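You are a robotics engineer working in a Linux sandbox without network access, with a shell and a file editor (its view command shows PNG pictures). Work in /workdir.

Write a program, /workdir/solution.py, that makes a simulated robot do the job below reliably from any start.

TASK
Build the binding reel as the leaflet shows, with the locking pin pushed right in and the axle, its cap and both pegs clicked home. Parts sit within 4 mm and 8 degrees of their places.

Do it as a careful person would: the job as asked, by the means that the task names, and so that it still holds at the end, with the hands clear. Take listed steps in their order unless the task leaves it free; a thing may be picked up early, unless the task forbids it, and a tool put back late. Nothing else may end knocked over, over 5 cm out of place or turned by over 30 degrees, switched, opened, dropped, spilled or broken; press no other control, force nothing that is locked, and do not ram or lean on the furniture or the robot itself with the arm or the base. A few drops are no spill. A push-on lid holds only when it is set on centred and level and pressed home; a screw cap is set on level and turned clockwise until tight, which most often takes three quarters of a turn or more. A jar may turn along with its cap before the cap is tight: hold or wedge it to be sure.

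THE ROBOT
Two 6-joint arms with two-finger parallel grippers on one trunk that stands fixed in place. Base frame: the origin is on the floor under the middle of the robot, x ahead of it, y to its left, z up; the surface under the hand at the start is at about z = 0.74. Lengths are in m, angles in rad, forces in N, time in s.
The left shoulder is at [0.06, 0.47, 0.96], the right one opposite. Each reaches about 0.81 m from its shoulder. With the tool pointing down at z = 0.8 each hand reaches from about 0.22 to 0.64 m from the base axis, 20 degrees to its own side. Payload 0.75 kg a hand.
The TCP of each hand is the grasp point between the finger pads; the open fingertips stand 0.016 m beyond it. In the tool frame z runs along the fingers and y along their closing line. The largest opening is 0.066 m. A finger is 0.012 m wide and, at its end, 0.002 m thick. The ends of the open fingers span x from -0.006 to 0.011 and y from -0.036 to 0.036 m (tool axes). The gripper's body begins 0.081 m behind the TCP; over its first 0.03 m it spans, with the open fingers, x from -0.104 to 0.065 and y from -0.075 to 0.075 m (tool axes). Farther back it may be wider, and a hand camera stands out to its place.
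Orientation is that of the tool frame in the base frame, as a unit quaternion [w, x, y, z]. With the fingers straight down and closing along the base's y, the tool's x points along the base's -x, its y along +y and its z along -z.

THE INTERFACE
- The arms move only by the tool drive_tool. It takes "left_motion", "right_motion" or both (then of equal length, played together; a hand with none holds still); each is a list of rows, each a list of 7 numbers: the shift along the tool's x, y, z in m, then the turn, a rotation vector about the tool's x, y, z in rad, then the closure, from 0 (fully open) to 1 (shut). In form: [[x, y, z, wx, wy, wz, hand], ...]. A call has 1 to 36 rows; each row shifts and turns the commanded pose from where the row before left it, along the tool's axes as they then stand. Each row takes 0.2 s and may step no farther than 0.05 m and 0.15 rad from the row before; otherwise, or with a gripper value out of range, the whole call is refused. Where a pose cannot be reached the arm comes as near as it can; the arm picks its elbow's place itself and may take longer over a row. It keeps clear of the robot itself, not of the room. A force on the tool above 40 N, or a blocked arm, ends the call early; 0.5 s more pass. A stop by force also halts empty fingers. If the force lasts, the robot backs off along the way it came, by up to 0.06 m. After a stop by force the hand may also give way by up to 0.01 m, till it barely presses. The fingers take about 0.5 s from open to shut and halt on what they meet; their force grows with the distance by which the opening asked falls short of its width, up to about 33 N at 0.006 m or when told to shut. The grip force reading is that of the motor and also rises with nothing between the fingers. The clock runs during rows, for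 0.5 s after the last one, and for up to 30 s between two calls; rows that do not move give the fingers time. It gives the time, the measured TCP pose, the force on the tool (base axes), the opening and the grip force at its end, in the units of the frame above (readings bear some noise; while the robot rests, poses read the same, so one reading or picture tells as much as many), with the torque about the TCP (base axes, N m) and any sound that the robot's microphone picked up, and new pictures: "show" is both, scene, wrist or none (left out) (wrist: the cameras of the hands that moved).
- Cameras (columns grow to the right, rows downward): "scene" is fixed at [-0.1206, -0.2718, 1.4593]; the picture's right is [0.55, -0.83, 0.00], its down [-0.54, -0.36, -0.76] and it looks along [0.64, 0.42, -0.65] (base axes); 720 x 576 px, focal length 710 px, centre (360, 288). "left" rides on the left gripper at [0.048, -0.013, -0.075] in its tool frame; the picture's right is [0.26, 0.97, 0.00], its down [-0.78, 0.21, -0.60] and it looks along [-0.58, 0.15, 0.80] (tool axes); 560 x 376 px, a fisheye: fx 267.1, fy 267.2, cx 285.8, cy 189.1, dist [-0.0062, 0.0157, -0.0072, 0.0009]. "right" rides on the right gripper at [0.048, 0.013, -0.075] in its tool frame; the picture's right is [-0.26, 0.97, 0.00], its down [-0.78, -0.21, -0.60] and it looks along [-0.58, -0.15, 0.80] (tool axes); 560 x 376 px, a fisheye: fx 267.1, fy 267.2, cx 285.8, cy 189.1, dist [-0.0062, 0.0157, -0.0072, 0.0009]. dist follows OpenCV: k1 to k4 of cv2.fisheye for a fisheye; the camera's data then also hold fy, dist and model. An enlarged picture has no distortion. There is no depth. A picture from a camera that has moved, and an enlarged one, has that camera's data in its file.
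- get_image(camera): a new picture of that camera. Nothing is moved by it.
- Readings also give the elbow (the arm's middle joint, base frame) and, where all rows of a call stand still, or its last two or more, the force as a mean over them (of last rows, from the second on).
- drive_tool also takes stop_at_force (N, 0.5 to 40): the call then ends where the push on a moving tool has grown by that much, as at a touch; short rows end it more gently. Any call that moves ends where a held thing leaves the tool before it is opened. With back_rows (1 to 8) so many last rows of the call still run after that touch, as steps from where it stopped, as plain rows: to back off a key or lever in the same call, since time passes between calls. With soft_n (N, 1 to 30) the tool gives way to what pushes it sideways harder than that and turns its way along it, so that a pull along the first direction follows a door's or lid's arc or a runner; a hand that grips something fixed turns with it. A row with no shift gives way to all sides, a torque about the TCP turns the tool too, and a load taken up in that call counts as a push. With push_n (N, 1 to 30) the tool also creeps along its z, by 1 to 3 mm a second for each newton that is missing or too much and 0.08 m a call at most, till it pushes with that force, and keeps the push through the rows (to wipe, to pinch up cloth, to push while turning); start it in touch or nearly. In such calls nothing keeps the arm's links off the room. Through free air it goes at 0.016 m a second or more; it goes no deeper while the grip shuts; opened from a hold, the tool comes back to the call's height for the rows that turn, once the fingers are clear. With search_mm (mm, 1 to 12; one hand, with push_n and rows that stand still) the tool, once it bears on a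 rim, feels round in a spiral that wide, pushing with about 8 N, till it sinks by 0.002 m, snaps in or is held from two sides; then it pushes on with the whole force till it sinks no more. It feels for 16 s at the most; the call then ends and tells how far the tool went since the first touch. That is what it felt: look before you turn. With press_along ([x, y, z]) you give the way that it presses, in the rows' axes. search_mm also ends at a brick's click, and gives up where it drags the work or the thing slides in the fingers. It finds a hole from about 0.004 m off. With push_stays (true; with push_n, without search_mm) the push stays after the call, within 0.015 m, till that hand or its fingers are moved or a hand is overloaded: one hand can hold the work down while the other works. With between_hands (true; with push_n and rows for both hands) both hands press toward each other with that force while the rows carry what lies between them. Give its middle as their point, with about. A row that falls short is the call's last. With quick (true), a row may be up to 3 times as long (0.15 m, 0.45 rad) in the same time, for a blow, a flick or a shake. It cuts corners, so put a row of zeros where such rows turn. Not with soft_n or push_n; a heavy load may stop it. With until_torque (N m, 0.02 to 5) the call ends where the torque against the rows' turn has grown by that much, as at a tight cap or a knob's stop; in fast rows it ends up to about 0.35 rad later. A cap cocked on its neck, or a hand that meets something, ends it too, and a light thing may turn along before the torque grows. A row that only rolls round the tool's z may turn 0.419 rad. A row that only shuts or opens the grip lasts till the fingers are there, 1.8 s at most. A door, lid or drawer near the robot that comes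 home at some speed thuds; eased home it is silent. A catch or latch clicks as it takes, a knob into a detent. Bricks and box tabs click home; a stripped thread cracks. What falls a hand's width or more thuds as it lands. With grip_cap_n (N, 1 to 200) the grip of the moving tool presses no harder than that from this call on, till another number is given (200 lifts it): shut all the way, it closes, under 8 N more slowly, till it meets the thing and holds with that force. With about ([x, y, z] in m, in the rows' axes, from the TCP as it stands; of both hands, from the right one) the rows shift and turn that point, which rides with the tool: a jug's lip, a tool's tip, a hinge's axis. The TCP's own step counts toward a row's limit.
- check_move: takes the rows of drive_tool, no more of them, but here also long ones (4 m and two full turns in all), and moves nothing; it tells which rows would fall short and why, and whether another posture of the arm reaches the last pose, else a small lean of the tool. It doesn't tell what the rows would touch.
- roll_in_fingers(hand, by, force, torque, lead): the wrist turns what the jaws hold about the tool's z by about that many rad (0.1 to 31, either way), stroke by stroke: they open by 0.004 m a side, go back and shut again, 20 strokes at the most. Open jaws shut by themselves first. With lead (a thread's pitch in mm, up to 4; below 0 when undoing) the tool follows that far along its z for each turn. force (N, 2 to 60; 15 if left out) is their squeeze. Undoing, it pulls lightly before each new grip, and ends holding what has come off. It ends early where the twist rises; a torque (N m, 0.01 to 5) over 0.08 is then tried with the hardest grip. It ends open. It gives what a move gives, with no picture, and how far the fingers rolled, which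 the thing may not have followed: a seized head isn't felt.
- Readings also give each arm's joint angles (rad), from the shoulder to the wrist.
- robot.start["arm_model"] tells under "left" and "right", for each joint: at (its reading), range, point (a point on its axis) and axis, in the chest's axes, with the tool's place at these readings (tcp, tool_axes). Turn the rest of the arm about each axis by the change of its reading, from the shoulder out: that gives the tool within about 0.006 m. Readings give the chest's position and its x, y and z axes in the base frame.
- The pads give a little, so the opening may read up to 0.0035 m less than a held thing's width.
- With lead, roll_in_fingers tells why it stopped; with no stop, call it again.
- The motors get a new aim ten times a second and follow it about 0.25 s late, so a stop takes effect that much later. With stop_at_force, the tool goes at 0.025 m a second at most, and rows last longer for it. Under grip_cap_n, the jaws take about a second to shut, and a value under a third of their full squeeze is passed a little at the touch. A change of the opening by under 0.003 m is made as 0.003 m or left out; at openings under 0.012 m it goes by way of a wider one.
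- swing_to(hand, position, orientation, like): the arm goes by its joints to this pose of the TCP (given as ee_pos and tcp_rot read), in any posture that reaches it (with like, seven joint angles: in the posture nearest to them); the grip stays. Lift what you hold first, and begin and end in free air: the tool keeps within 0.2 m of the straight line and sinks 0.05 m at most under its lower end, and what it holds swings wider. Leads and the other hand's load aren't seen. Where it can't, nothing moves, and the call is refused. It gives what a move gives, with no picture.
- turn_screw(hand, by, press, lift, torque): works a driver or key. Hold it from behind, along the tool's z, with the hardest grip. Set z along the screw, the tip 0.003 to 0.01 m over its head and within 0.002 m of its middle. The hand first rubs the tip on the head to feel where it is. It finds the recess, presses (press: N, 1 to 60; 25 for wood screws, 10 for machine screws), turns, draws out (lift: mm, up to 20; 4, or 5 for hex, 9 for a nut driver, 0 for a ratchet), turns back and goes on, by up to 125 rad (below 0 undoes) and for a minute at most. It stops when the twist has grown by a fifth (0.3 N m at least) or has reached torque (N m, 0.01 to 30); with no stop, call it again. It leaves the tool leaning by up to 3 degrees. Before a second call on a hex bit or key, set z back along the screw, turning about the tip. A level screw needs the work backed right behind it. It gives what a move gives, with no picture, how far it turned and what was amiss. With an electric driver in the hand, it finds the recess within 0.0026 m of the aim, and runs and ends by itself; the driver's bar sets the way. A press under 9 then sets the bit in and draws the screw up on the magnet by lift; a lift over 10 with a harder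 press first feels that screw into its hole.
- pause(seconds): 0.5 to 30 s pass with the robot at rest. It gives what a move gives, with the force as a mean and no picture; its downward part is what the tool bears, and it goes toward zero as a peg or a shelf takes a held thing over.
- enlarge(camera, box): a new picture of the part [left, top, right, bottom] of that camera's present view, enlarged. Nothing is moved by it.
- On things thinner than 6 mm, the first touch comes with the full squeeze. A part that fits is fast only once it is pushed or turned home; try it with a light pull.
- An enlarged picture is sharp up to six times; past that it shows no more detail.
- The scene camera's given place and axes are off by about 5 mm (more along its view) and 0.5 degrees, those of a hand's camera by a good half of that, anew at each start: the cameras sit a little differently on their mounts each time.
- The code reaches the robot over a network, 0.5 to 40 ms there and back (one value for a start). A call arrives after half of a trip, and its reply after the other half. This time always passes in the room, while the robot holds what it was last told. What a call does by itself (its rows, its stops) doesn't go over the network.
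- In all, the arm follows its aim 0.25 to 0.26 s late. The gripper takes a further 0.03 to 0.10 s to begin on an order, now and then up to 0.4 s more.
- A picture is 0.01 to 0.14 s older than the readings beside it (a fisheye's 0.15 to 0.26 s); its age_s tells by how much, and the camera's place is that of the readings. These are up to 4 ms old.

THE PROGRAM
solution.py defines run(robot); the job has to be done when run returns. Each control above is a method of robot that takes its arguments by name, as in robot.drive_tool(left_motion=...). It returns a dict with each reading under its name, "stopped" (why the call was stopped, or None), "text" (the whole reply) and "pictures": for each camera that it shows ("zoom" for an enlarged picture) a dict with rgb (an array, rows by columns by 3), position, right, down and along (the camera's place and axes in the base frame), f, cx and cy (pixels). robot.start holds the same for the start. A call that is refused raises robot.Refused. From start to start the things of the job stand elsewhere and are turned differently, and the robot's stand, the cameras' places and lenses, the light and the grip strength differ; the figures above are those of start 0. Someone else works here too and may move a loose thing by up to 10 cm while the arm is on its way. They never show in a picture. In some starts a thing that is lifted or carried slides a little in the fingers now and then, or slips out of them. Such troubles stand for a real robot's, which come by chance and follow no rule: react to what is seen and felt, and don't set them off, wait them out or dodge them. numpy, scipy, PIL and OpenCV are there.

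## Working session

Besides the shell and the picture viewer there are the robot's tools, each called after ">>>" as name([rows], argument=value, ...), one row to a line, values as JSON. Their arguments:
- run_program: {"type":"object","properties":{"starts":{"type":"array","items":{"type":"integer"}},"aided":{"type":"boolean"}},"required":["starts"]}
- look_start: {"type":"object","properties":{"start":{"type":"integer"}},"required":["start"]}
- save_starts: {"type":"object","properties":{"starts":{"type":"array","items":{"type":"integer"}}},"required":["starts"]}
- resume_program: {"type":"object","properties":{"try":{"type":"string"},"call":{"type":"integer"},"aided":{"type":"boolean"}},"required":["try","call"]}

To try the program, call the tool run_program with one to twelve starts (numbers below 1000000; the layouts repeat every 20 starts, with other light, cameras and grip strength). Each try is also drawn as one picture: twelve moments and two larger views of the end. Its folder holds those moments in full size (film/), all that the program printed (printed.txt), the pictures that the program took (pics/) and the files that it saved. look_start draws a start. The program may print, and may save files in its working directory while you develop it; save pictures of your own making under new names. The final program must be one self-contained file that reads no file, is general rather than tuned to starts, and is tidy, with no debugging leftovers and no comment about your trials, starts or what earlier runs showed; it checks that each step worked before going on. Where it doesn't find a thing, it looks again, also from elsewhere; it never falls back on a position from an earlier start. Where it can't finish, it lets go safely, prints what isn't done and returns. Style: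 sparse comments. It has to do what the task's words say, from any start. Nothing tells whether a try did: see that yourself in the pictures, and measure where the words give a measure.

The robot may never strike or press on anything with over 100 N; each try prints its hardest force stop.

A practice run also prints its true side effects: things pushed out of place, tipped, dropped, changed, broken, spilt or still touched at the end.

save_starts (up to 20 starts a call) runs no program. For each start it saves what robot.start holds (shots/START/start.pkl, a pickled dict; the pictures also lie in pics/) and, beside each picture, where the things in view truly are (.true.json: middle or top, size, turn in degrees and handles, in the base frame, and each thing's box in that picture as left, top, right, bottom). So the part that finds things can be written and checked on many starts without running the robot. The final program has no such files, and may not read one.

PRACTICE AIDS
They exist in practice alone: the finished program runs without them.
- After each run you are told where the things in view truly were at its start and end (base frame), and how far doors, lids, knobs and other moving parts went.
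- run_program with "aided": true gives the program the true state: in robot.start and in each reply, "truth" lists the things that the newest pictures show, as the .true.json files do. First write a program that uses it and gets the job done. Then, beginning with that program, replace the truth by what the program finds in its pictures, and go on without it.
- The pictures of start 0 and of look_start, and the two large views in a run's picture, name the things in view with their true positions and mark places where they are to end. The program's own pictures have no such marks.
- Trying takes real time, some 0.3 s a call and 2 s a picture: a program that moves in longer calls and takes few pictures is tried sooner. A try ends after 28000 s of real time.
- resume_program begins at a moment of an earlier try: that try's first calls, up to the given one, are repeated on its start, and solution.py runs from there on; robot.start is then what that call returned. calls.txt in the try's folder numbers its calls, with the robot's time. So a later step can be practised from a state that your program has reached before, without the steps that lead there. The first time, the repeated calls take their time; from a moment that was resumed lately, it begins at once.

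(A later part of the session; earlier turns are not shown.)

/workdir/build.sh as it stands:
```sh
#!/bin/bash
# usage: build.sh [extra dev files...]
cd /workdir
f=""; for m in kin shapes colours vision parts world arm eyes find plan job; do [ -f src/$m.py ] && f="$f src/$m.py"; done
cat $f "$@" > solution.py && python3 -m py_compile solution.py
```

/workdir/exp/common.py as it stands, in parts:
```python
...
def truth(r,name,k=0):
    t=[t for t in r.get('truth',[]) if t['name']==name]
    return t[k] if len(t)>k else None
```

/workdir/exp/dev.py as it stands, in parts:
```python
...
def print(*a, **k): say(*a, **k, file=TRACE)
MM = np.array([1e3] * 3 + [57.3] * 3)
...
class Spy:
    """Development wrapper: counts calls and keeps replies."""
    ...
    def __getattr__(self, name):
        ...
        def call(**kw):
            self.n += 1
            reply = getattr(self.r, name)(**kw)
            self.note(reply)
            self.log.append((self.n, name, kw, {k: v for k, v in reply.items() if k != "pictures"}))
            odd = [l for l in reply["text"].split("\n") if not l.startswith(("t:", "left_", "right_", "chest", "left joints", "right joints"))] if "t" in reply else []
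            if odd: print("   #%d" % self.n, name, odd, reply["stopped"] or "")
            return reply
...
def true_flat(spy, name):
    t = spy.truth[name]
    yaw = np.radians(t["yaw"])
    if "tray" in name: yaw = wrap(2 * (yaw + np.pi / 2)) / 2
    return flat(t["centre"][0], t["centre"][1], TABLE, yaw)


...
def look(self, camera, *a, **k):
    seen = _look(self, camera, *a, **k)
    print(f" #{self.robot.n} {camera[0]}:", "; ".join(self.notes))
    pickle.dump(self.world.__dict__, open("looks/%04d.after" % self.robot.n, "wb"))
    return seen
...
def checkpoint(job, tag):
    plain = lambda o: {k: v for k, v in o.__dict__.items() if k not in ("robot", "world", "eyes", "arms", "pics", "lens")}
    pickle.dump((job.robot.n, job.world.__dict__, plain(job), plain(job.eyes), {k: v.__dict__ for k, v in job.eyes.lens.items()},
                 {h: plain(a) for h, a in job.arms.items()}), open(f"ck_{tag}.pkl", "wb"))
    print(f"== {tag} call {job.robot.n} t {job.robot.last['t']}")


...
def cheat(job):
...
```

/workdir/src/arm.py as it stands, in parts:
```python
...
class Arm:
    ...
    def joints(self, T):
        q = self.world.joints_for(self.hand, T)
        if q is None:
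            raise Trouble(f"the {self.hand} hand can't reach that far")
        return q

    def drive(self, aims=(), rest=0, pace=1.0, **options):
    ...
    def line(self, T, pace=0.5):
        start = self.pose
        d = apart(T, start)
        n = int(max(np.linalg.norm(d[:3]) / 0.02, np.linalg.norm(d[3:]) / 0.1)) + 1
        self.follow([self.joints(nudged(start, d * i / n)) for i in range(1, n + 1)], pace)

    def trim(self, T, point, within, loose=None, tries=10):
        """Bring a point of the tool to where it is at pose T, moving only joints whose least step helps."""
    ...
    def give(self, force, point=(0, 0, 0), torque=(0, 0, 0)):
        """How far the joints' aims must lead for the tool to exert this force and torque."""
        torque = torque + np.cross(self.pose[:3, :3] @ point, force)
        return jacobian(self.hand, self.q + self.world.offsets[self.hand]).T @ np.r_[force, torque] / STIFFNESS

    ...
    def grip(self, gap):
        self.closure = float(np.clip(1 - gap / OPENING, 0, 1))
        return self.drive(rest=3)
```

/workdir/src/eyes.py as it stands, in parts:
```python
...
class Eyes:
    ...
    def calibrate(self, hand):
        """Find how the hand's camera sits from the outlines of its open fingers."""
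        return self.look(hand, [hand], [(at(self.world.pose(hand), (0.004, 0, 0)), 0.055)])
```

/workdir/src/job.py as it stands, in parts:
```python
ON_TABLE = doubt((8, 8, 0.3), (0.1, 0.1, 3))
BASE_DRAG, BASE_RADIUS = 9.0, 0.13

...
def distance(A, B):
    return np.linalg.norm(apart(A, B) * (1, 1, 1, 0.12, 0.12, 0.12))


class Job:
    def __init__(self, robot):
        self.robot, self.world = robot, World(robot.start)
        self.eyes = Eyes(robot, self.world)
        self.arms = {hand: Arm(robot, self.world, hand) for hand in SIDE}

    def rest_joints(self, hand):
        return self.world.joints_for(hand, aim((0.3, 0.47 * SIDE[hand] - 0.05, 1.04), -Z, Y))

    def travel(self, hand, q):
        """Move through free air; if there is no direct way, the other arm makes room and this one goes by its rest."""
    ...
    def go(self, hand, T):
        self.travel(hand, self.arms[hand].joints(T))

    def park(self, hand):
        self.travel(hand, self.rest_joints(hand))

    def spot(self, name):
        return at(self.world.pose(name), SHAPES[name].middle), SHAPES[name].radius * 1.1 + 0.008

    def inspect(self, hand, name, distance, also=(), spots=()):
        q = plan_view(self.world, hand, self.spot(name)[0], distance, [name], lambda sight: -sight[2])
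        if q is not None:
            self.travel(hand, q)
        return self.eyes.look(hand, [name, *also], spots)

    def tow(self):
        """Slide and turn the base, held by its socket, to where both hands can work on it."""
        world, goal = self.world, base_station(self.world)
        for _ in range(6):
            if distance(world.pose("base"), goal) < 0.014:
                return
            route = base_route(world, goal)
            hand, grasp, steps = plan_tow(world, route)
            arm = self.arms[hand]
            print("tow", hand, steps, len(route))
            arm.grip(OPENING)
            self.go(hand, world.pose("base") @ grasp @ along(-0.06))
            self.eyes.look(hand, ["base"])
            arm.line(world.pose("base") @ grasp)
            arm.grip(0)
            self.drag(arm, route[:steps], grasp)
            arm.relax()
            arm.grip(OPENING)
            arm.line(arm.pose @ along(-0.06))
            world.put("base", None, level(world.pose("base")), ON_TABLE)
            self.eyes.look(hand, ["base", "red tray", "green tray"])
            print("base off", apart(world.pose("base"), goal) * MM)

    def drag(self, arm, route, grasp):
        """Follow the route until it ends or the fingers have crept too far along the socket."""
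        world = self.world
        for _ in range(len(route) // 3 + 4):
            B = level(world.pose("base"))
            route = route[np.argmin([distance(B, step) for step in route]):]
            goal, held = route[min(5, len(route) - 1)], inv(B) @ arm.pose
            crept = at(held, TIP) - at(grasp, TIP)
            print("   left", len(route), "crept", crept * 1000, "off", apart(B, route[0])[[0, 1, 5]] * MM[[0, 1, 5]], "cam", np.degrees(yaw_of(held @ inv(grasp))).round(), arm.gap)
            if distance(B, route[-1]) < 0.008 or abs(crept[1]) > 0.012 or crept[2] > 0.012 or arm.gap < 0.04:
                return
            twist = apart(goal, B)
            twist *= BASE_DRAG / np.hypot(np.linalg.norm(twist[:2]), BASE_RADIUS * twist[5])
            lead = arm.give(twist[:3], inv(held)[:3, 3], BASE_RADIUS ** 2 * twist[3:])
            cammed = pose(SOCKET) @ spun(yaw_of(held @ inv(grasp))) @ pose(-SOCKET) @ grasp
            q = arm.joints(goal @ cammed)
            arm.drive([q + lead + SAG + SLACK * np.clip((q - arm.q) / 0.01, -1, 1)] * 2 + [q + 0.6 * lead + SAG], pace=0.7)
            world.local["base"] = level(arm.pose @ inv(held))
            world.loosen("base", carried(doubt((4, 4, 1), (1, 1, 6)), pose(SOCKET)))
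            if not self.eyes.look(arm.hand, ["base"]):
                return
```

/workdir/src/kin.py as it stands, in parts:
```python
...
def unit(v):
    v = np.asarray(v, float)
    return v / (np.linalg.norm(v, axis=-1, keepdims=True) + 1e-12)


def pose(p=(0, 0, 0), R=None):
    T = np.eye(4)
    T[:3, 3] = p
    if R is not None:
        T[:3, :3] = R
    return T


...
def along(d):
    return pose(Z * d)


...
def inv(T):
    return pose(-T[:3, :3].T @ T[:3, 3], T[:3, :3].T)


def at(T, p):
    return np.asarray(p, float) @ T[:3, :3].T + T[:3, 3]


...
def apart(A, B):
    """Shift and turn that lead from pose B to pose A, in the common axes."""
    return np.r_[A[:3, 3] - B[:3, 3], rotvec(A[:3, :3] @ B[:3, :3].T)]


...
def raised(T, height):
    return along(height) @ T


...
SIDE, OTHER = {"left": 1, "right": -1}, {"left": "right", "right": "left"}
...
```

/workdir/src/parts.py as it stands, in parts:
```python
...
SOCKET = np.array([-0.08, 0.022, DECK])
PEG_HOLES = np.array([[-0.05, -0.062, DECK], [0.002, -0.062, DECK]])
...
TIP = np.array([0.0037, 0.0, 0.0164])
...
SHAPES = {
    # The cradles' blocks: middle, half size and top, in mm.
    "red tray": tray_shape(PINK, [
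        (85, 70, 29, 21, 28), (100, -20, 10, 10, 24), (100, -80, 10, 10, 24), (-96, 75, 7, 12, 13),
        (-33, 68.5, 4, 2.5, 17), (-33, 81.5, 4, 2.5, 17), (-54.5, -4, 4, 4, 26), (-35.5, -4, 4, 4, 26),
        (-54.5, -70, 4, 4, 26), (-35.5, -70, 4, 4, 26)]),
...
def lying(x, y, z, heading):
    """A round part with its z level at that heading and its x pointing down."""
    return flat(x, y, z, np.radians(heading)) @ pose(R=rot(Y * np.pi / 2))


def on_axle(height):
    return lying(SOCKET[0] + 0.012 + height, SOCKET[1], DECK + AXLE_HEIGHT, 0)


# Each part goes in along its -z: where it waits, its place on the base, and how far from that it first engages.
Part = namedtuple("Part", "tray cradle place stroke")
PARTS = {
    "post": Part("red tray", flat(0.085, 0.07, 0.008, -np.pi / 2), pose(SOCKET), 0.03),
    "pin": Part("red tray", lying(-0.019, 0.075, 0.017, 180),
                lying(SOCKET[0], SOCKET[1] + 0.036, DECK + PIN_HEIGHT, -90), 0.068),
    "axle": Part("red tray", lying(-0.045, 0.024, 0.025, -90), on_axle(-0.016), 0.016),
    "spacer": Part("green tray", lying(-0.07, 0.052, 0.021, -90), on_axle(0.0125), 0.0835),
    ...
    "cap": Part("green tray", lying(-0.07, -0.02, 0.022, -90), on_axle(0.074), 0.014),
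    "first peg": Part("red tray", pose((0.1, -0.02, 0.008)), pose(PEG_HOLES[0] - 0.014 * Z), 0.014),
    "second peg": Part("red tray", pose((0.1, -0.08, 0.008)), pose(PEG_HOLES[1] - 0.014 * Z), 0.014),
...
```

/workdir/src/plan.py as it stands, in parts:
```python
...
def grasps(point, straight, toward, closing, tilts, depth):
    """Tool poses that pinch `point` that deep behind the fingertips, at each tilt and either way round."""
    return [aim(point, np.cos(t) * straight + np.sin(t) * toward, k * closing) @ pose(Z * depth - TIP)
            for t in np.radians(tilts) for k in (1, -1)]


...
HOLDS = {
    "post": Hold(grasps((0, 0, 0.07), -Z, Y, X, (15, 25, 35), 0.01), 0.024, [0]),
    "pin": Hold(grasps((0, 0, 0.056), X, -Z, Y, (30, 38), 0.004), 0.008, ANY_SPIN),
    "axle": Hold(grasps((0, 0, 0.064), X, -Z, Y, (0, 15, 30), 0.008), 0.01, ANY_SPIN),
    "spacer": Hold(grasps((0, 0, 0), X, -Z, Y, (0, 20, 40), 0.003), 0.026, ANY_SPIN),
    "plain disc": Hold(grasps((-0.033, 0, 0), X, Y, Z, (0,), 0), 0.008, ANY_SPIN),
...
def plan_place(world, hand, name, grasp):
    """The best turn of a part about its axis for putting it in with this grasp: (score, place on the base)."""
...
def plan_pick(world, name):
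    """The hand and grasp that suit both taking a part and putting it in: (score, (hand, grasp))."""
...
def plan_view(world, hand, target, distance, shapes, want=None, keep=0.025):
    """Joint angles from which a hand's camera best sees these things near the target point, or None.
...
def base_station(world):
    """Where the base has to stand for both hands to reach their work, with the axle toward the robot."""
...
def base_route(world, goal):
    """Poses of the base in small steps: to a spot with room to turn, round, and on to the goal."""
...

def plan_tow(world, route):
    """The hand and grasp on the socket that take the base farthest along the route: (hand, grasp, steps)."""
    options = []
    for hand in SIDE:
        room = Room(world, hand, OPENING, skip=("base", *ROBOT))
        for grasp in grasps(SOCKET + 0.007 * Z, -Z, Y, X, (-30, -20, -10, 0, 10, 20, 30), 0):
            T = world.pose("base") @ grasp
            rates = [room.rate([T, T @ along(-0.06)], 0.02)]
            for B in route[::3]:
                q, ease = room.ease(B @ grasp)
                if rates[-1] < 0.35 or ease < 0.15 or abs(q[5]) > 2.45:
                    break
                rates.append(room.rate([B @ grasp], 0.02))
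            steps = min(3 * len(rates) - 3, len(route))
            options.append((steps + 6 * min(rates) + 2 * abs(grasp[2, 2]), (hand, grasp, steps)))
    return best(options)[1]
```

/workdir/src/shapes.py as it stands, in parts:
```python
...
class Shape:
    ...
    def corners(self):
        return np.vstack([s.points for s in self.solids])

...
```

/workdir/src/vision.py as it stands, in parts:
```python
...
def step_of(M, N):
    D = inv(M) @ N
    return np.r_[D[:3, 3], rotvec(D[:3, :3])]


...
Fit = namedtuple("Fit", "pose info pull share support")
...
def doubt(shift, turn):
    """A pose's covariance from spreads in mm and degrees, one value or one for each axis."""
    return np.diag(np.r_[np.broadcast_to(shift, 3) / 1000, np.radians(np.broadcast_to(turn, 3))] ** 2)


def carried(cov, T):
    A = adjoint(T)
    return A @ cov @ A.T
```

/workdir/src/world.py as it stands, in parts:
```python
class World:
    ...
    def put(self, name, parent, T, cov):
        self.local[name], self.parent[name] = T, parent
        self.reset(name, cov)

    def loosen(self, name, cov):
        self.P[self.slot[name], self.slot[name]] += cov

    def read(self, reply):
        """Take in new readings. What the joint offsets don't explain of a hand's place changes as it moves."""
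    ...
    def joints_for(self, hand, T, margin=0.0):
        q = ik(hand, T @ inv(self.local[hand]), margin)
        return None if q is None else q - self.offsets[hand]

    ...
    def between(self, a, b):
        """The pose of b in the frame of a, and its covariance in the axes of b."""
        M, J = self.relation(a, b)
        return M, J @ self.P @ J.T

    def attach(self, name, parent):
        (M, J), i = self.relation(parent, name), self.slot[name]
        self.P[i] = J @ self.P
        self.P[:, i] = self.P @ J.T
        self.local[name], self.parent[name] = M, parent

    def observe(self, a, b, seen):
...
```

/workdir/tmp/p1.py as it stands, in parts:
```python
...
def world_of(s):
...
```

>>> run_program(starts=[0,36], aided=true)

```text
start 0: the program ran to its end; ended at 161 s after 114 calls; force stops 0; side effects: none; picture: runs/017_start0/film.png
truly, at the start (base frame, m): reel base middle [0.465, 0.23, 0.766], turned -24.0 degrees; reel post middle [0.579, 0.61, 0.808], turned -96.0 degrees; locking pin middle [0.432, 0.616, 0.757], turned -90.0 degrees; spacer middle [0.421, -0.079, 0.761], turned -161.0 degrees; plain disc middle [0.565, -0.047, 0.803], turned -164.0 degrees; binding roll middle [0.567, -0.114, 0.786], turned -161.0 degrees; crank disc middle [0.569, -0.195, 0.803], turned 92.0 degrees; guide bar middle [0.524, 0.49, 0.754], turned -90.0 degrees; reel axle middle [0.449, 0.513, 0.765], turned -91.0 degrees; axle cap middle [0.423, -0.161, 0.762], turned 95.0 degrees; guide peg middle [0.594, 0.52, 0.776], turned -90.0 degrees; guide peg middle [0.594, 0.46, 0.776], turned -90.0 degrees; green parts tray middle [0.492, -0.13, 0.755], turned -89.0 degrees
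truly, at the end (base frame, m): reel base middle [0.39, 0.219, 0.766], turned 166.0 degrees; reel post middle [0.579, 0.61, 0.808], turned -96.0 degrees; locking pin middle [0.432, 0.616, 0.757], turned -90.0 degrees; spacer middle [0.421, -0.079, 0.761], turned -161.0 degrees; plain disc middle [0.565, -0.047, 0.803], turned -164.0 degrees; binding roll middle [0.567, -0.114, 0.786], turned -161.0 degrees; crank disc middle [0.569, -0.195, 0.803], turned 92.0 degrees; guide bar middle [0.524, 0.49, 0.754], turned -90.0 degrees; reel axle middle [0.449, 0.513, 0.765], turned -91.0 degrees; axle cap middle [0.423, -0.161, 0.762], turned 95.0 degrees; guide peg middle [0.594, 0.52, 0.776], turned -90.0 degrees; guide peg middle [0.594, 0.46, 0.776], turned -90.0 degrees; binding reel leaflet middle [0.795, 0.184, 0.873], turned -97.0 degrees; green parts tray middle [0.492, -0.13, 0.755], turned -89.0 degrees; red parts tray middle [0.494, 0.541, 0.754], turned -90.0 degrees

start 36: the program crashed; ended at 52 s after 35 calls; force stops 0; side effects: br base is still touched; picture: runs/017_start36/film.png
truly, at the start (base frame, m): reel base middle [0.479, 0.109, 0.766], turned 133.0 degrees; reel post middle [0.544, 0.494, 0.808], turned -110.0 degrees; locking pin middle [0.402, 0.535, 0.757], turned -104.0 degrees; spacer middle [0.36, -0.18, 0.761], turned -163.0 degrees; plain disc middle [0.505, -0.151, 0.803], turned -166.0 degrees; binding roll middle [0.505, -0.218, 0.786], turned -163.0 degrees; crank disc middle [0.504, -0.299, 0.803], turned 90.0 degrees; guide bar middle [0.466, 0.434, 0.754], turned 26.0 degrees; reel axle middle [0.393, 0.431, 0.765], turned -105.0 degrees; axle cap middle [0.36, -0.262, 0.762], turned 93.0 degrees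; guide peg middle [0.536, 0.403, 0.776], turned -104.0 degrees; guide peg middle [0.521, 0.345, 0.776], turned -104.0 degrees; red parts tray middle [0.444, 0.447, 0.754], turned -104.0 degrees; green parts tray middle [0.43, -0.232, 0.755], turned -90.0 degrees; quilt top middle [0.731, 0.517, 0.759], its own corners [[0.809, 0.608, 0.742], [0.688, 0.577, 0.766], [0.775, 0.453, 0.766], [0.865, 0.458, 0.741]], 26% lying open
truly, at the end (base frame, m): reel base middle [0.427, 0.113, 0.766], turned 143.0 degrees; reel post middle [0.544, 0.494, 0.808], turned -110.0 degrees; locking pin middle [0.402, 0.535, 0.757], turned -104.0 degrees; spacer middle [0.36, -0.18, 0.761], turned -163.0 degrees; plain disc middle [0.505, -0.151, 0.803], turned -166.0 degrees; binding roll middle [0.505, -0.218, 0.786], turned -163.0 degrees; crank disc middle [0.504, -0.299, 0.803], turned 90.0 degrees; guide bar middle [0.466, 0.434, 0.754], turned 26.0 degrees; reel axle middle [0.393, 0.431, 0.765], turned -105.0 degrees; axle cap middle [0.36, -0.262, 0.762], turned 93.0 degrees; guide peg middle [0.536, 0.403, 0.776], turned -104.0 degrees; guide peg middle [0.521, 0.345, 0.776], turned -104.0 degrees; green parts tray middle [0.43, -0.232, 0.755], turned -90.0 degrees; binding reel leaflet middle [0.778, 0.099, 0.873], turned -82.0 degrees; red parts tray middle [0.444, 0.447, 0.754], turned -104.0 degrees
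Traceback (most recent call last):
  File "solution.py", line 1321, in run
    job.tow()
    ~~~~~~~^^
  File "solution.py", line 1174, in tow
    self.drag(arm, route[:steps], grasp)
    ~~~~~~~~~^^^^^^^^^^^^^^^^^^^^^^^^^^^
  File "solution.py", line 1197, in drag
    q = arm.joints(goal @ cammed)
  File "solution.py", line 751, in joints
    raise Trouble(f"the {self.hand} hand can't reach that far")
<run_path>.Trouble: the right hand can't reach that far
```

```bash
cd /workdir && for r in runs/017*; do grep -v "^ #" $r/trace.txt | cut -c1-150 | head -32; done
```

```text
== seen call 17 t 33.2
tow left 59 59
   left 59 crept [ 0.31  2.14 -0.19] off [-2.72  6.98 -0.02] cam -0.0 0.0479
   left 55 crept [ 0.08 -1.73 -0.57] off [ 2.22  1.88 -0.86] cam -4.0 0.0486
   left 52 crept [ 0.2   0.79 -1.52] off [ 2.12 -1.29 -0.55] cam -16.0 0.0534
   left 46 crept [-0.01  4.81 -2.28] off [-13.19  -5.36  -0.48] cam -16.0 0.0534
   left 40 crept [ 0.07  7.26 -3.22] off [-14.79  -0.33   0.56] cam -15.0 0.0527
   left 35 crept [ 0.23  7.46 -2.68] off [-10.22   5.62  -1.61] cam -15.0 0.0527
   left 29 crept [ 0.28  7.52 -2.35] off [-10.38   8.66   1.32] cam -15.0 0.0527
   left 24 crept [ 0.33  7.5  -2.48] off [-5.76 13.59 -1.57] cam -15.0 0.0527
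   left 18 crept [ 0.29  7.74 -2.2 ] off [-1.35 15.75  1.79] cam -14.0 0.0524
   left 13 crept [ 0.36  7.85 -2.53] off [ 7.04 21.74 -0.47] cam -14.0 0.0524
   left 12 crept [ 0.49 13.98 -2.29] off [-3.26 -0.53 -8.36] cam -1.0 0.0483
base off [26.34 75.68 -0.12  0.05 -0.01 -8.4 ]
tow left 15 15
   left 15 crept [-1.23  2.22 -0.04] off [0. 0. 0.] cam -0.0 0.0
base off [26.34 75.68  0.    0.    0.   -8.4 ]
tow left 15 15
   left 15 crept [ 2.9   7.51 -7.86] off [0. 0. 0.] cam -0.0 0.0
base off [26.34 75.68  0.    0.    0.   -8.4 ]
tow left 15 15
   left 15 crept [ 2.42  2.33 -6.61] off [0. 0. 0.] cam -0.0 0.0
base off [26.34 75.68  0.    0.    0.   -8.4 ]
tow left 15 15
   left 15 crept [-2.38  1.27  0.1 ] off [0. 0. 0.] cam 0.0 0.0
base off [26.34 75.68  0.    0.    0.   -8.4 ]
tow left 15 15
   left 15 crept [ 3.03  1.7  -0.64] off [0. 0. 0.] cam 0.0 0.0
base off [26.34 75.68  0.    0.    0.   -8.4 ]
== towed call 113 t 161.0
true base off [-82.79  23.32   0.     0.     0.     0.4 ]
== seen call 17 t 27.2
tow right 15 23
   left 15 crept [ 0.09  0.95 -2.05] off [ 7.2   0.15 -0.19] cam 0.0 0.0477
   left 13 crept [ 0.11  6.1  -3.59] off [-0.34 -5.07 -3.33] cam 3.0 0.0485
   left 12 crept [ 0.33  7.66 -3.52] off [-2.75 -4.88 -3.62] cam 7.0 0.0496
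   left 10 crept [ 0.48  5.52 -3.22] off [-0.37 -0.76  0.02] cam 11.0 0.0514
   left 5 crept [ 0.93  3.7  -3.43] off [ 4.81  2.21 -1.81] cam 16.0 0.0544
```

```bash
cd /workdir && grep -A12 "left 12 crept" runs/017_start0/trace.txt | cut -c1-130 | head -14; python3 tmp/v.py 017_start0 460 53 58 62
```

```text
   left 12 crept [ 0.49 13.98 -2.29] off [-3.26 -0.53 -8.36] cam -1.0 0.0483
 #58 l: base 0.93/333 0.3mm 0.4d; red tray -; green tray 0.68/134 3.2mm 0.2d
base off [26.34 75.68 -0.12  0.05 -0.01 -8.4 ]
tow left 15 15
 #62 l: base 0.35/148 4.3mm 0.7d
   left 15 crept [-1.23  2.22 -0.04] off [0. 0. 0.] cam -0.0 0.0
 #69 l: base 0.39/179 21.5mm 0.9d; red tray 0.69/29 0.7mm 0.4d; green tray -
base off [26.34 75.68  0.    0.    0.   -8.4 ]
tow left 15 15
 #73 l: base 0.34/151 21.0mm 0.8d
   left 15 crept [ 2.9   7.51 -7.86] off [0. 0. 0.] cam -0.0 0.0
 #80 l: base 0.33/150 3.7mm 0.8d; red tray 0.64/20 0.4mm 0.3d; green tray -
base off [26.34 75.68  0.    0.    0.   -8.4 ]
```

```bash
cd /workdir && python3 tmp/v.py 017_start0 460 58 62 69; grep -n "^5[4-9]\|^6[0-2]" runs/017_start0/calls.txt | tr '\n' ';'
```

```text
54:54 79.0 s drive_tool;55:55 80.3 s drive_tool;56:56 81.9 s drive_tool;57:57 82.9 s pause;58:58 82.9 s get_image;59:59 84.8 s drive_tool;60:60 92.1 s drive_tool;61:61 93.1 s pause;62:62 93.1 s get_image;
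```

View /workdir/tmp/a.png

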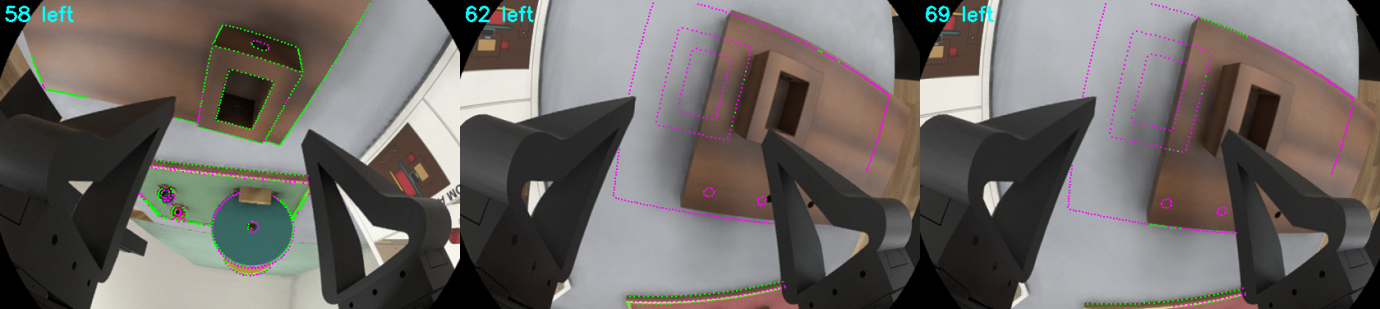

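```bash
cd /workdir && python3 - <<'E'
s=open('src/job.py').read()
s=s.replace('''            q = arm.joints(goal @ cammed)
''','''            q = world.joints_for(arm.hand, goal @ cammed)
            if q is None:
                return
''').replace("abs(crept[1]) > 0.012","abs(crept[1]) > 0.016")
s=s.replace('''            self.eyes.look(hand, ["base"])
            arm.line(world.pose("base") @ grasp)
''','''            world.loosen("base", doubt((1, 1, 0), (0, 0, 0.5)))
            if not self.eyes.look(hand, ["base"]):
                self.search("base")
                continue
            arm.line(world.pose("base") @ grasp)
''').replace('''            self.eyes.look(hand, ["base", "red tray", "green tray"])
''','''            if "base" not in self.eyes.look(hand, ["base", "red tray", "green tray"]):
                self.search("base")
''').replace("for _ in range(6):","for _ in range(8):")
s+='''
    def fetch(self, name):
        world, hold = self.world, HOLDS[name]
        score, (hand, grasp) = plan_pick(world, name)
        print("fetch", name, hand, round(score, 2), (world.pose(name) @ grasp)[:3, 2])
        arm = self.arms[hand]
        arm.grip(hold.width + 0.022)
        self.go(hand, world.pose(name) @ grasp @ along(-0.06))
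        self.eyes.look(hand, [PARTS[name].tray, name], [self.spot(name)])
        arm.line(world.pose(name) @ grasp @ along(-0.03))
        self.eyes.look(hand, [name], [self.spot(name)])
        T = world.pose(name) @ grasp
        arm.line(T @ along(-0.004), 0.3)
        print("  trim", arm.trim(T, TIP, 0.001, tries=6) * 1000)
        arm.grip(0)
        print("  gap", arm.gap, "off", step_of(T, arm.pose) * MM)
        world.attach(name, hand)
        tips = grasp @ pose(TIP)
        world.loosen(name, carried(doubt((1.5, 3, 1.5), (4, 3, 4)), tips))
        centred = np.linalg.inv(carried(doubt((50, 0.4, 50), (1.5, 50, 1.5)), tips))
        world.observe(hand, name, Fit(inv(grasp), centred, np.zeros(6), 1, 0))
        arm.line(raised(arm.pose, 0.05), 0.3)
        self.eyes.look(hand, [name], [self.spot(name)])
        print("  in hand", step_of(inv(grasp), world.local[name]) * MM)
        return hand

    def offer(self, hand, name):
        """Bring a held part right in front of its hole, under the eyes of both hands."""
        world, arm, part, other = self.world, self.arms[hand], PARTS[name], OTHER[hand]
        score, place = plan_place(world, hand, name, inv(world.local[name]))
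        place = inv(world.local[part.host] if part.host != "base" else np.eye(4)) @ place if False else place

        def tool_at(d):
            return self.seat(name, place) @ along(d) @ inv(world.local[name])

        self.go(hand, tool_at(part.stroke + 0.035))
        world.loosen(name, carried(doubt(0.7, 1.5), inv(world.local[name]) @ pose(TIP)))
        mouth = at(self.seat(name, place), Z * (part.stroke + SHAPES[name].corners[:, 2].min()))
        spots = [(mouth, max(0.035, np.abs(SHAPES[name].corners[:, :2]).max() * 1.25))]
        names = ["base", *([part.host] if part.host != "base" else []), name]
        self.eyes.look(hand, names, spots)
        arm.line(tool_at(part.stroke + 0.008))
        axis, first = self.seat(name, place)[:3, 2], unit(mouth - world.pose(hand + " camera")[:3, 3])
        blind = first - axis * (first @ axis)
        q = plan_view(world, other, mouth, 0.17, [name, part.host],
                      lambda sight: 0.1 + np.linalg.norm(np.cross(sight, unit(blind))) ** 2)
        if q is not None:
            self.travel(other, q)
        for _ in range(2):
            for camera in (other, hand):
                self.eyes.look(camera, names, spots)
            print("  off", step_of(self.seat(name, place), world.pose(name)) * MM, "sd", np.sqrt(np.diag(world.between(part.host, name)[1])) * MM)
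            lead = at(world.local[name], Z * SHAPES[name].corners[:, 2].min())
            print("  trim", arm.trim(tool_at(part.stroke + 0.003), lead, 0.0006, axis) * 1000)
        return place

    def seat(self, name, place):
        host = PARTS[name].host
        return self.world.pose(host) @ (place if host == "base" else inv(self.placed[host]) @ place)
'''
s=s.replace("        place = inv(world.local[part.host] if part.host != \"base\" else np.eye(4)) @ place if False else place\n","")
s=s.replace('''for hand in SIDE}

    def rest''','''for hand in SIDE}
        self.placed = {}

    def rest''')
open('src/job.py','w').write(s)
s=open('src/parts.py').read()
s=s.replace('"tray cradle place stroke"','"tray cradle host place stroke"')
s=s.replace('pose(SOCKET), 0.03','"base", pose(SOCKET), 0.03').replace('''180),
                lying(SOCKET''','''180), "base",
                lying(SOCKET''').replace('on_axle(-0.016)','"post", on_axle(-0.016)')
import re
s=re.sub(r'-90\), on_axle\(0',r'-90), "axle", on_axle(0',s)
s=s.replace('pose(PEG_HOLES','"base", pose(PEG_HOLES')
open('src/parts.py','w').write(s)
E
cat >> exp/dev.py <<'E'


def _search(self, name):
    print("SEARCH", name)
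    self.park("left"); self.robot.get_image(camera="scene"); self.robot.get_image(camera="left")
    self.world.put(name, None, true_flat(self.robot, name), ON_TABLE)
if not hasattr(Job, "search"): Job.search = _search


def tell(job, name):
    spy = job.robot
    spy.get_image(camera="scene")
    t = spy.truth["peg" if "peg" in name else name]
    print("  truth", name, spy.n - t["n"], (np.array(t["centre"]) - at(job.world.pose(name), SHAPES[name].middle)) * 1000, t["yaw"], t["tilt"], "base", apart(true_flat(spy, "base"), job.world.pose("base"))[[0, 1, 5]] * MM[[0, 1, 5]])
E
cat > exp/f3.py <<'E'


def run(robot):
    job = Job(Spy(robot)); cheat(job)
    for h in SIDE: job.eyes.calibrate(h)
    job.inspect("left", "red tray", 0.33, ["base"])
    job.inspect("right", "green tray", 0.33, ["base"])
    job.park("right")
    job.inspect("left", "base", 0.3, ["red tray", "green tray"])
    job.tow()
    checkpoint(job, "towed")
    name = "post"; w = job.world
    h = job.fetch(name); arm = job.arms[h]
    checkpoint(job, "fetched")
    place = job.offer(h, name); job.place = place
    checkpoint(job, "offered")
    tell(job, name)
    off = lambda: step_of(job.seat(name, place), w.pose(name)) * MM
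    r = arm.drive(rest=3, push_n=10, search_mm=3, press_along=[*map(float, -w.local[name][:3, 2])])
    print(off(), r[h + "_contact_force"], r["t"])
    r = arm.drive(rest=3); print(off(), r[h + "_contact_force"], r["t"])
    for c in SIDE: job.eyes.look(c, ["base", name], [job.spot(name)])
    print(off())
    tell(job, name)
E
./build.sh exp/dev.py exp/f3.py
```

```text
(no output)
```

>>> run_program(starts=[29], aided=true)

```text
start 29: the program ran to its end; ended at 293 s after 225 calls; force stops 0; side effects: br post is still touched; picture: runs/018_start29/film.png
truly, at the start (base frame, m): reel base middle [0.434, 0.262, 0.766], turned -86.0 degrees; reel post middle [0.529, 0.66, 0.808], turned -96.0 degrees; locking pin middle [0.382, 0.665, 0.757], turned -90.0 degrees; spacer middle [0.372, 0.011, 0.761], turned -164.0 degrees; plain disc middle [0.517, 0.038, 0.803], turned -167.0 degrees; binding roll middle [0.516, -0.029, 0.786], turned -164.0 degrees; crank disc middle [0.515, -0.11, 0.803], turned 89.0 degrees; guide bar middle [0.474, 0.588, 0.754], turned -99.0 degrees; reel axle middle [0.399, 0.562, 0.765], turned -91.0 degrees; axle cap middle [0.37, -0.071, 0.762], turned 92.0 degrees; guide peg middle [0.544, 0.57, 0.776], turned -90.0 degrees; guide peg middle [0.544, 0.51, 0.776], turned -90.0 degrees; green parts tray middle [0.441, -0.042, 0.755], turned -91.0 degrees; red parts tray middle [0.444, 0.59, 0.754], turned -90.0 degrees; binding reel leaflet middle [0.748, 0.219, 0.873], turned -81.0 degrees
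truly, at the end (base frame, m): reel base middle [0.402, 0.267, 0.766], turned 176.0 degrees; reel post middle [0.486, 0.239, 0.852], turned 2.0 degrees; locking pin middle [0.382, 0.665, 0.757], turned -90.0 degrees; plain disc middle [0.517, 0.038, 0.803], turned -167.0 degrees; binding roll middle [0.516, -0.029, 0.786], turned -164.0 degrees; crank disc middle [0.515, -0.11, 0.803], turned 89.0 degrees; guide bar middle [0.474, 0.588, 0.754], turned -99.0 degrees; reel axle middle [0.399, 0.562, 0.765], turned -90.0 degrees; guide peg middle [0.544, 0.57, 0.776], turned -90.0 degrees; guide peg middle [0.544, 0.51, 0.776], turned -90.0 degrees; green parts tray middle [0.441, -0.042, 0.755], turned -91.0 degrees; binding reel leaflet middle [0.748, 0.219, 0.873], turned -81.0 degrees; red parts tray middle [0.444, 0.59, 0.754], turned -90.0 degrees
```

```bash
cd /workdir && r=runs/018_start29; grep -c . $r/trace.txt; grep "^tow\|^base\|SEARCH" $r/trace.txt; sed -n '/== towed/,$p' $r/trace.txt | cut -c1-330 | head -40
```

```text
215
tow left 38 38
SEARCH base
tow left 44 44
base off [10.38 73.31 -0.03 -0.01  0.02 90.22]
tow left 40 40
base off [31.63 75.34  0.01  0.01 -0.02 85.27]
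tow left 35 35
SEARCH base
base off [24.38 80.    0.    0.    0.   54.  ]
tow left 29 29
SEARCH base
base off [46.38 76.    0.    0.    0.   42.  ]
tow left 24 24
SEARCH base
base off [47.38 81.    0.    0.    0.   28.  ]
tow left 21 21
base off [32.38 70.08 -0.21 -0.04 -0.02 -7.19]
tow left 13 13
base off [21.27 66.22 -0.03 -0.01 -0.01 -4.29]
== towed call 164 t 211.7
fetch post left 1.29 [ 0.26  0.   -0.97]
   #165 drive_tool ['stops so far: 1'] 
   #166 drive_tool ['stops so far: 1'] 
   #167 pause ['stops so far: 1'] 
 #169 l: red tray 0.61/221 2.1mm 0.4d; post 0.87/577 2.4mm 5.7d
   #170 drive_tool ['stops so far: 1'] 
   #171 pause ['stops so far: 1'] 
 #173 l: post 0.13/78 3.3mm 0.2d
   #174 drive_tool ['stops so far: 1'] 
   #175 drive_tool ['stops so far: 1'] 
  trim 0.7682620837285288
   #176 drive_tool ['stops so far: 1'] 
  gap 0.0234 off [-1.66 -0.73  0.68  0.36 -0.7  -0.14]
   #177 drive_tool ['stops so far: 1'] 
   #178 pause ['stops so far: 1'] 
 #179 l: post 0.90/369 0.8mm 0.3d
  in hand [-0.21 -2.81  0.99 -0.79  0.24 -0.29]
== fetched call 179 t 232.2
   #180 drive_tool ['stops so far: 1'] 
   #181 pause ['stops so far: 1'] 
 #183 l: base 0.92/400 1.0mm 0.3d; post 0.88/578 0.5mm 0.2d
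   #184 drive_tool ['stops so far: 1'] 
   #185 drive_tool ['stops so far: 1'] 
   #186 pause ['stops so far: 1'] 
 #188 r: base 0.82/946 7.1mm 1.6d; post 0.87/322 3.7mm 0.3d
   #189 pause ['stops so far: 1'] 
 #191 l: base 0.89/435 1.8mm 0.1d; post 0.90/592 0.2mm 0.3d
  off [-2.83 -4.16 36.45 -0.62  0.28 -0.17] sd [0.14 0.14 0.13 0.12 0.1  0.19]
   #192 drive_tool ['stops so far: 1'] 
   #193 drive_tool ['stops so far: 1'] 
   #194 drive_tool ['stops so far: 1'] 
   #195 drive_tool ['stops so far: 1'] 
   #196 drive_tool ['stops so far: 1'] 
   #197 drive_tool ['stops so far: 1'] 
   #198 drive_tool ['stops so far: 1'] 
   #199 drive_tool ['stops so far: 1'] 
   #200 drive_tool ['stops so far: 1'] 
   #201 drive_tool ['stops so far: 1'] 
  trim 0.729616505952887
```

```bash
cd /workdir && sed -i 's/"left joints", "right joints"))/"left joints", "right joints", "stops so far"))/' exp/dev.py; r=runs/018_start29; grep -v "stops so far: 1'\] $" $r/trace.txt > tmp/t; sed -n '/^tow left 44/,/^tow left 29/p' tmp/t | cut -c1-150 | head -34; tail -12 tmp/t | cut -c1-420
```

```text
tow left 44 44
 #28 l: base 0.88/250 4.4mm 0.4d
   left 44 crept [-0.46  0.03 -1.95] off [-11.17  -1.53   0.28] cam 0.0 0.0479
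 #33 l: base 0.56/201 21.1mm 9.7d
 #38 l: base 0.88/249 31.0mm 9.0d; red tray 0.90/125 1.1mm 0.5d; green tray -
base off [10.38 73.31 -0.03 -0.01  0.02 90.22]
tow left 40 40
 #42 l: base 0.84/269 0.5mm 0.3d
   left 40 crept [-0.75  0.25 -1.15] off [-7.3  -0.53 -0.21] cam -0.0 0.0479
 #47 l: base 0.55/195 11.7mm 4.6d
 #52 l: base 0.91/246 21.6mm 3.5d; red tray 0.94/76 1.3mm 0.4d; green tray -
base off [31.63 75.34  0.01  0.01 -0.02 85.27]
tow left 35 35
 #56 l: base 0.90/274 1.5mm 0.3d
   left 35 crept [0.31 2.67 0.03] off [ 0.03  0.48 -0.19] cam -0.0 0.0479
 #61 l: base 0.81/268 19.6mm 16.7d
   left 33 crept [ 0.12  8.68 -2.09] off [ 5.26 -3.72  0.35] cam -17.0 0.0536
 #64 l: base 0.78/259 21.7mm 13.3d
   left 31 crept [-0.2   6.7   0.21] off [ 4.81 -6.05 -0.12] cam -30.0 0.0634
   #65 drive_tool ['stops so far: 1', 'stopped in row 6 (left hand): the arm was blocked; the commanded pose is now the measured one'] stopped in row 
 #67 l: base 0.86/273 2.9mm 0.4d
   left 27 crept [ 0.1  10.    0.63] off [-6.08  1.52  0.86] cam -29.0 0.0616
   #68 drive_tool ['stops so far: 1', 'stopped in row 6 (left hand): the held thing left the tool; the commanded pose is now the measured one'] stoppe
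 #70 l: base 0.23/59 30.8mm 14.4d
 #75 l: base 0.05/25 12.0mm 5.2d; red tray -; green tray 0.63/93 8.5mm 2.2d
SEARCH base
base off [24.38 80.    0.    0.    0.   54.  ]
tow left 29 29
 #204 r: base 0.78/767 0.8mm 0.2d; post 0.80/302 2.8mm 0.3d
 #207 l: base 0.90/458 1.3mm 0.1d; post 0.90/596 0.2mm 0.3d
  off [-0.85 -0.41 33.69 -0.45 -0.39  0.01] sd [0.12 0.12 0.11 0.1  0.08 0.15]
  trim 0.5964447174120727
== offered call 216 t 271.1
  truth post 0 [ 2.91 -1.54 -0.71] 120.0 90 base [ 3.1   0.04 -0.51]
[-5.86 -0.1  25.89  0.15  0.19 -0.98] [-3.1, 0.3, 9.0] 288.9
[-5.94 -0.11 25.89  0.15  0.2  -0.98] [-3.0, 0.2, 8.7] 290.1
 #221 l: base 0.90/163 0.5mm 0.1d; post 0.75/299 0.6mm 0.6d
 #224 r: base 0.88/570 0.6mm 0.1d; post 0.74/326 1.9mm 0.6d
[-6.28  0.34 25.74  0.22  0.17 -0.93]
  truth post 0 [ 2.64 -0.53  4.34] 2.0 90 base [ 3.2   0.15 -0.51]
```

```bash
cd /workdir && python3 - <<'E'
s=open('src/plan.py').read()
s=s.replace('''        for grasp in grasps(SOCKET + 0.007 * Z, -Z, Y, X, (-30, -20, -10, 0, 10, 20, 30), 0):''','''        for grasp in SOCKET_GRASPS:''')
s=s.replace('''steps + 6 * min(rates) + 2 * abs(grasp[2, 2])''','''(min(steps, 20) + 0.3 * steps) * (0.4 + abs(grasp[1, 2])) + 4 * min(rates)''')
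s=s.replace('''def plan_tow(''','''# The more the fingers lean, the longer they lie along the socket and the more twist they hold.
SOCKET_GRASPS = [grasp for lean in (-44, -36, -28, -18, 18, 28, 36, 44)
                 for grasp in grasps(SOCKET + (0, lean * 0.0004, 0.008), -Z, Y, X, [lean], 0)]


def plan_tow(''')
open('src/plan.py','w').write(s)
s=open('src/job.py').read()
s=s.replace("lead = arm.give(twist[:3], inv(held)[:3, 3], BASE_RADIUS ** 2 * twist[3:])","lead = arm.give(twist[:3], inv(held)[:3, 3], BASE_RADIUS ** 2 * twist[3:]) + arm.give(BASE_LIFT * Z)")
s=s.replace("BASE_DRAG, BASE_RADIUS = 9.0, 0.13","BASE_DRAG, BASE_RADIUS, BASE_LIFT = 6.5, 0.13, 5.0")
s=s.replace('print("tow", hand, steps, len(route))','print("tow", hand, steps, len(route), grasp[:3, 2], grasp[:3, 0])').replace(".round(), arm.gap)",".round(), arm.gap, self.robot.last[arm.hand + '_grip_force'], self.robot.last[arm.hand + '_contact_force'], self.robot.last[arm.hand + '_moment'][2])")
s=s.replace("carried(doubt((4, 4, 1), (1, 1, 6)), pose(SOCKET))","carried(doubt((5, 5, 2), (2, 2, 8)), pose(SOCKET))")
open('src/job.py','w').write(s)
E
cat > tmp/p2.py <<'E'
exec(open('/workdir/tmp/p1.py').read().split("if __name__")[0])
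for s in map(int,sys.argv[1:]):
    W=world_of(s); goal=base_station(W); out=[]; t=time.time()
    for i in range(8):
        if distance(W.pose('base'),goal)<.014: break
        route=base_route(W,goal); h,g,n=plan_tow(W,route); out.append(f'{h[0]}{np.degrees(np.arcsin(g[1,2])):.0f}:{n}/{len(route)}')
        if n==0: break
        W.local['base']=route[n-1]
    print(s,*out,'%.0fs'%(time.time()-t))
E
python3 tmp/p2.py $(seq 0 9) > tmp/o1 & python3 tmp/p2.py $(seq 10 19) > tmp/o2; wait; cat tmp/o1 tmp/o2; ./build.sh exp/dev.py exp/f2.py
```

```text
Traceback (most recent call last):
Traceback (most recent call last):
  File "/workdir/tmp/p2.py", line 1, in <module>
    exec(open('/workdir/tmp/p1.py').read().split("if __name__")[0])
    ~~~~^^^^^^^^^^^^^^^^^^^^^^^^^^^^^^^^^^^^^^^^^^^^^^^^^^^^^^^^^^^
  File "/workdir/tmp/p2.py", line 1, in <module>
    exec(open('/workdir/tmp/p1.py').read().split("if __name__")[0])
    ~~~~^^^^^^^^^^^^^^^^^^^^^^^^^^^^^^^^^^^^^^^^^^^^^^^^^^^^^^^^^^^
  File "<string>", line 1
    exec(open('/workdir/tmp/layouts.py').read().split("
                                                      ^
SyntaxError: unterminated string literal (detected at line 1)
  File "<string>", line 1
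    exec(open('/workdir/tmp/layouts.py').read().split("
                                                      ^
SyntaxError: unterminated string literal (detected at line 1)
```

>>> run_program(starts=[29], aided=true)

```text
start 29: the program ran to its end; ended at 233 s after 179 calls; force stops 0; side effects: none; picture: runs/019_start29/film.png
truly, at the start (base frame, m): reel base middle [0.434, 0.262, 0.766], turned -86.0 degrees; reel post middle [0.529, 0.66, 0.808], turned -96.0 degrees; locking pin middle [0.382, 0.665, 0.757], turned -90.0 degrees; spacer middle [0.372, 0.011, 0.761], turned -164.0 degrees; plain disc middle [0.517, 0.038, 0.803], turned -167.0 degrees; binding roll middle [0.516, -0.029, 0.786], turned -164.0 degrees; crank disc middle [0.515, -0.11, 0.803], turned 89.0 degrees; guide bar middle [0.474, 0.588, 0.754], turned -99.0 degrees; reel axle middle [0.399, 0.562, 0.765], turned -91.0 degrees; axle cap middle [0.37, -0.071, 0.762], turned 92.0 degrees; guide peg middle [0.544, 0.57, 0.776], turned -90.0 degrees; guide peg middle [0.544, 0.51, 0.776], turned -90.0 degrees; green parts tray middle [0.441, -0.042, 0.755], turned -91.0 degrees; red parts tray middle [0.444, 0.59, 0.754], turned -90.0 degrees; binding reel leaflet middle [0.748, 0.219, 0.873], turned -81.0 degrees
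truly, at the end (base frame, m): reel base middle [0.401, 0.248, 0.766], turned 177.0 degrees; reel post middle [0.529, 0.66, 0.808], turned -96.0 degrees; locking pin middle [0.382, 0.665, 0.757], turned -90.0 degrees; spacer middle [0.372, 0.011, 0.761], turned -164.0 degrees; plain disc middle [0.517, 0.038, 0.803], turned -167.0 degrees; binding roll middle [0.516, -0.029, 0.786], turned -164.0 degrees; crank disc middle [0.515, -0.11, 0.803], turned 89.0 degrees; guide bar middle [0.474, 0.588, 0.754], turned -99.0 degrees; reel axle middle [0.399, 0.562, 0.765], turned -91.0 degrees; axle cap middle [0.37, -0.071, 0.762], turned 92.0 degrees; guide peg middle [0.544, 0.57, 0.776], turned -90.0 degrees; guide peg middle [0.544, 0.51, 0.776], turned -90.0 degrees; binding reel leaflet middle [0.748, 0.219, 0.873], turned -81.0 degrees; green parts tray middle [0.441, -0.042, 0.755], turned -91.0 degrees; red parts tray middle [0.444, 0.59, 0.754], turned -90.0 degrees
```

```bash
cd /workdir && r=runs/019_start29; grep -v "^ #" $r/trace.txt | cut -c1-170 | head -36
```

```text
== seen call 17 t 25.5
tow left 33 38 [ 0.   -0.59 -0.81] [ 0.   -0.81  0.59]
   left 33 crept [-1.2   2.56 -3.49] off [ 1.98 -6.65 -0.27] cam -0.0 0.0479 20.5 [1.2, -0.6, -0.7] 0.15
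   left 29 crept [-0.21  2.64  2.49] off [5.69 2.82 1.68] cam -8.0 0.0504 20.7 [-4.5, 0.3, -8.9] 0.46
   left 25 crept [-1.4   4.7   4.45] off [ 1.04  3.09 -0.96] cam -12.0 0.0536 21.0 [2.7, -0.4, -3.5] 0.88
   left 23 crept [-2.53 10.71 10.18] off [ 5.39  2.82 -0.45] cam -22.0 0.0608 20.4 [-5.1, 3.4, 4.4] 0.97
   left 21 crept [-1.5  18.52  8.64] off [3.14 4.04 0.86] cam -32.0 0.0662 21.2 [8.4, -3.9, 3.0] 1.74
base off [48.01 78.92 -0.12 -0.    0.01 52.93]
tow left 26 26 [ 0.    0.69 -0.72] [0.   0.72 0.69]
   left 26 crept [-0.17 -0.44 -2.49] off [3.32 4.11 0.4 ] cam 0.0 0.0479 21.0 [-8.0, 3.1, 6.9] -0.06
   left 23 crept [0.24 1.35 1.7 ] off [ 0.54 -9.27 -1.65] cam -8.0 0.0504 20.9 [-0.6, -0.4, -3.4] 0.65
   left 19 crept [2.4  2.12 4.78] off [ 1.76 -3.44  1.53] cam -14.0 0.0569 18.6 [-4.1, -0.8, -0.3] 1.13
   left 17 crept [8.66 6.34 5.26] off [ 4.5  -3.42  0.14] cam -26.0 0.0662 21.1 [-3.7, 2.7, 0.8] 1.13
   left 12 crept [9.27 7.69 5.73] off [ 7.62 13.25  0.57] cam -26.0 0.0662 21.3 [0.3, 0.7, 1.0] 0.99
   #60 drive_tool ['stopped in row 3 (left hand): the held thing left the tool; the commanded pose is now the measured one'] stopped in row 3 (left hand): the held thing 
base off [43.56 79.08  0.05  0.01 -0.   -2.86]
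tow left 14 14 [ 0.    0.69 -0.72] [ 0.   -0.72 -0.69]
   left 14 crept [ 0.31 -1.53 -0.9 ] off [ 0.44  0.47 -0.09] cam 0.0 0.0479 21.0 [-7.5, 3.4, 2.6] 0.23
   left 11 crept [-0.32  6.3   0.94] off [ 1.91  2.71 -6.18] cam 9.0 0.0508 21.2 [3.2, 3.1, -5.6] -0.35
   #77 drive_tool ['stopped in row 4 (left hand): the held thing left the tool; the commanded pose is now the measured one'] stopped in row 4 (left hand): the held thing 
SEARCH base
base off [32.38 73.    0.    0.    0.   -8.  ]
tow left 14 14 [ 0.    0.69 -0.72] [ 0.   -0.72 -0.69]
   left 14 crept [0.04 0.68 0.31] off [-6.88 -3.41 -0.19] cam -0.0 0.0479 20.6 [-4.2, 1.9, 4.5] 0.21
   left 13 crept [-0.22  4.42 -0.47] off [-4.81 -5.95 -1.04] cam 8.0 0.0508 20.9 [-2.0, 0.1, -5.0] -0.19
   left 13 crept [-3.62 13.92  4.05] off [-5.7  -6.47 -0.18] cam 16.0 0.0536 18.6 [5.6, -1.6, -2.7] -0.61
   left 13 crept [-7.92 21.88 14.04] off [-6.35 -5.83  0.03] cam 23.0 0.0486 20.0 [1.4, -3.6, 4.8] -0.22
base off [26.98 66.61 -0.09  0.02  0.01 -5.57]
tow left 12 12 [ 0.    0.69 -0.72] [ 0.   -0.72 -0.69]
   left 12 crept [ 0.19  0.02 -0.73] off [-0.01 -0.31 -0.1 ] cam -0.0 0.0479 21.1 [-5.8, 3.9, 6.0] -0.12
   left 12 crept [-0.26  6.17  0.2 ] off [-0.63 -3.89 -0.4 ] cam 9.0 0.0508 20.8 [4.0, 3.5, -3.6] -0.59
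   left 12 crept [-4.43 18.22  7.57] off [-2.2  -4.47  0.62] cam 16.0 0.0511 20.1 [6.3, -2.9, -1.1] -0.43
base off [25.78 62.17 -0.1   0.02  0.   -5.47]
tow left 12 12 [ 0.    0.69 -0.72] [ 0.   -0.72 -0.69]
   left 12 crept [-0.24 -0.51 -1.05] off [-0.05 -0.16 -0.02] cam 0.0 0.0479 20.5 [-6.6, 4.2, 5.8] -0.04
   left 12 crept [-0.26  5.6  -0.08] off [-0.24 -4.61  0.1 ] cam 9.0 0.0508 20.1 [5.2, 2.6, -4.1] -0.49
```

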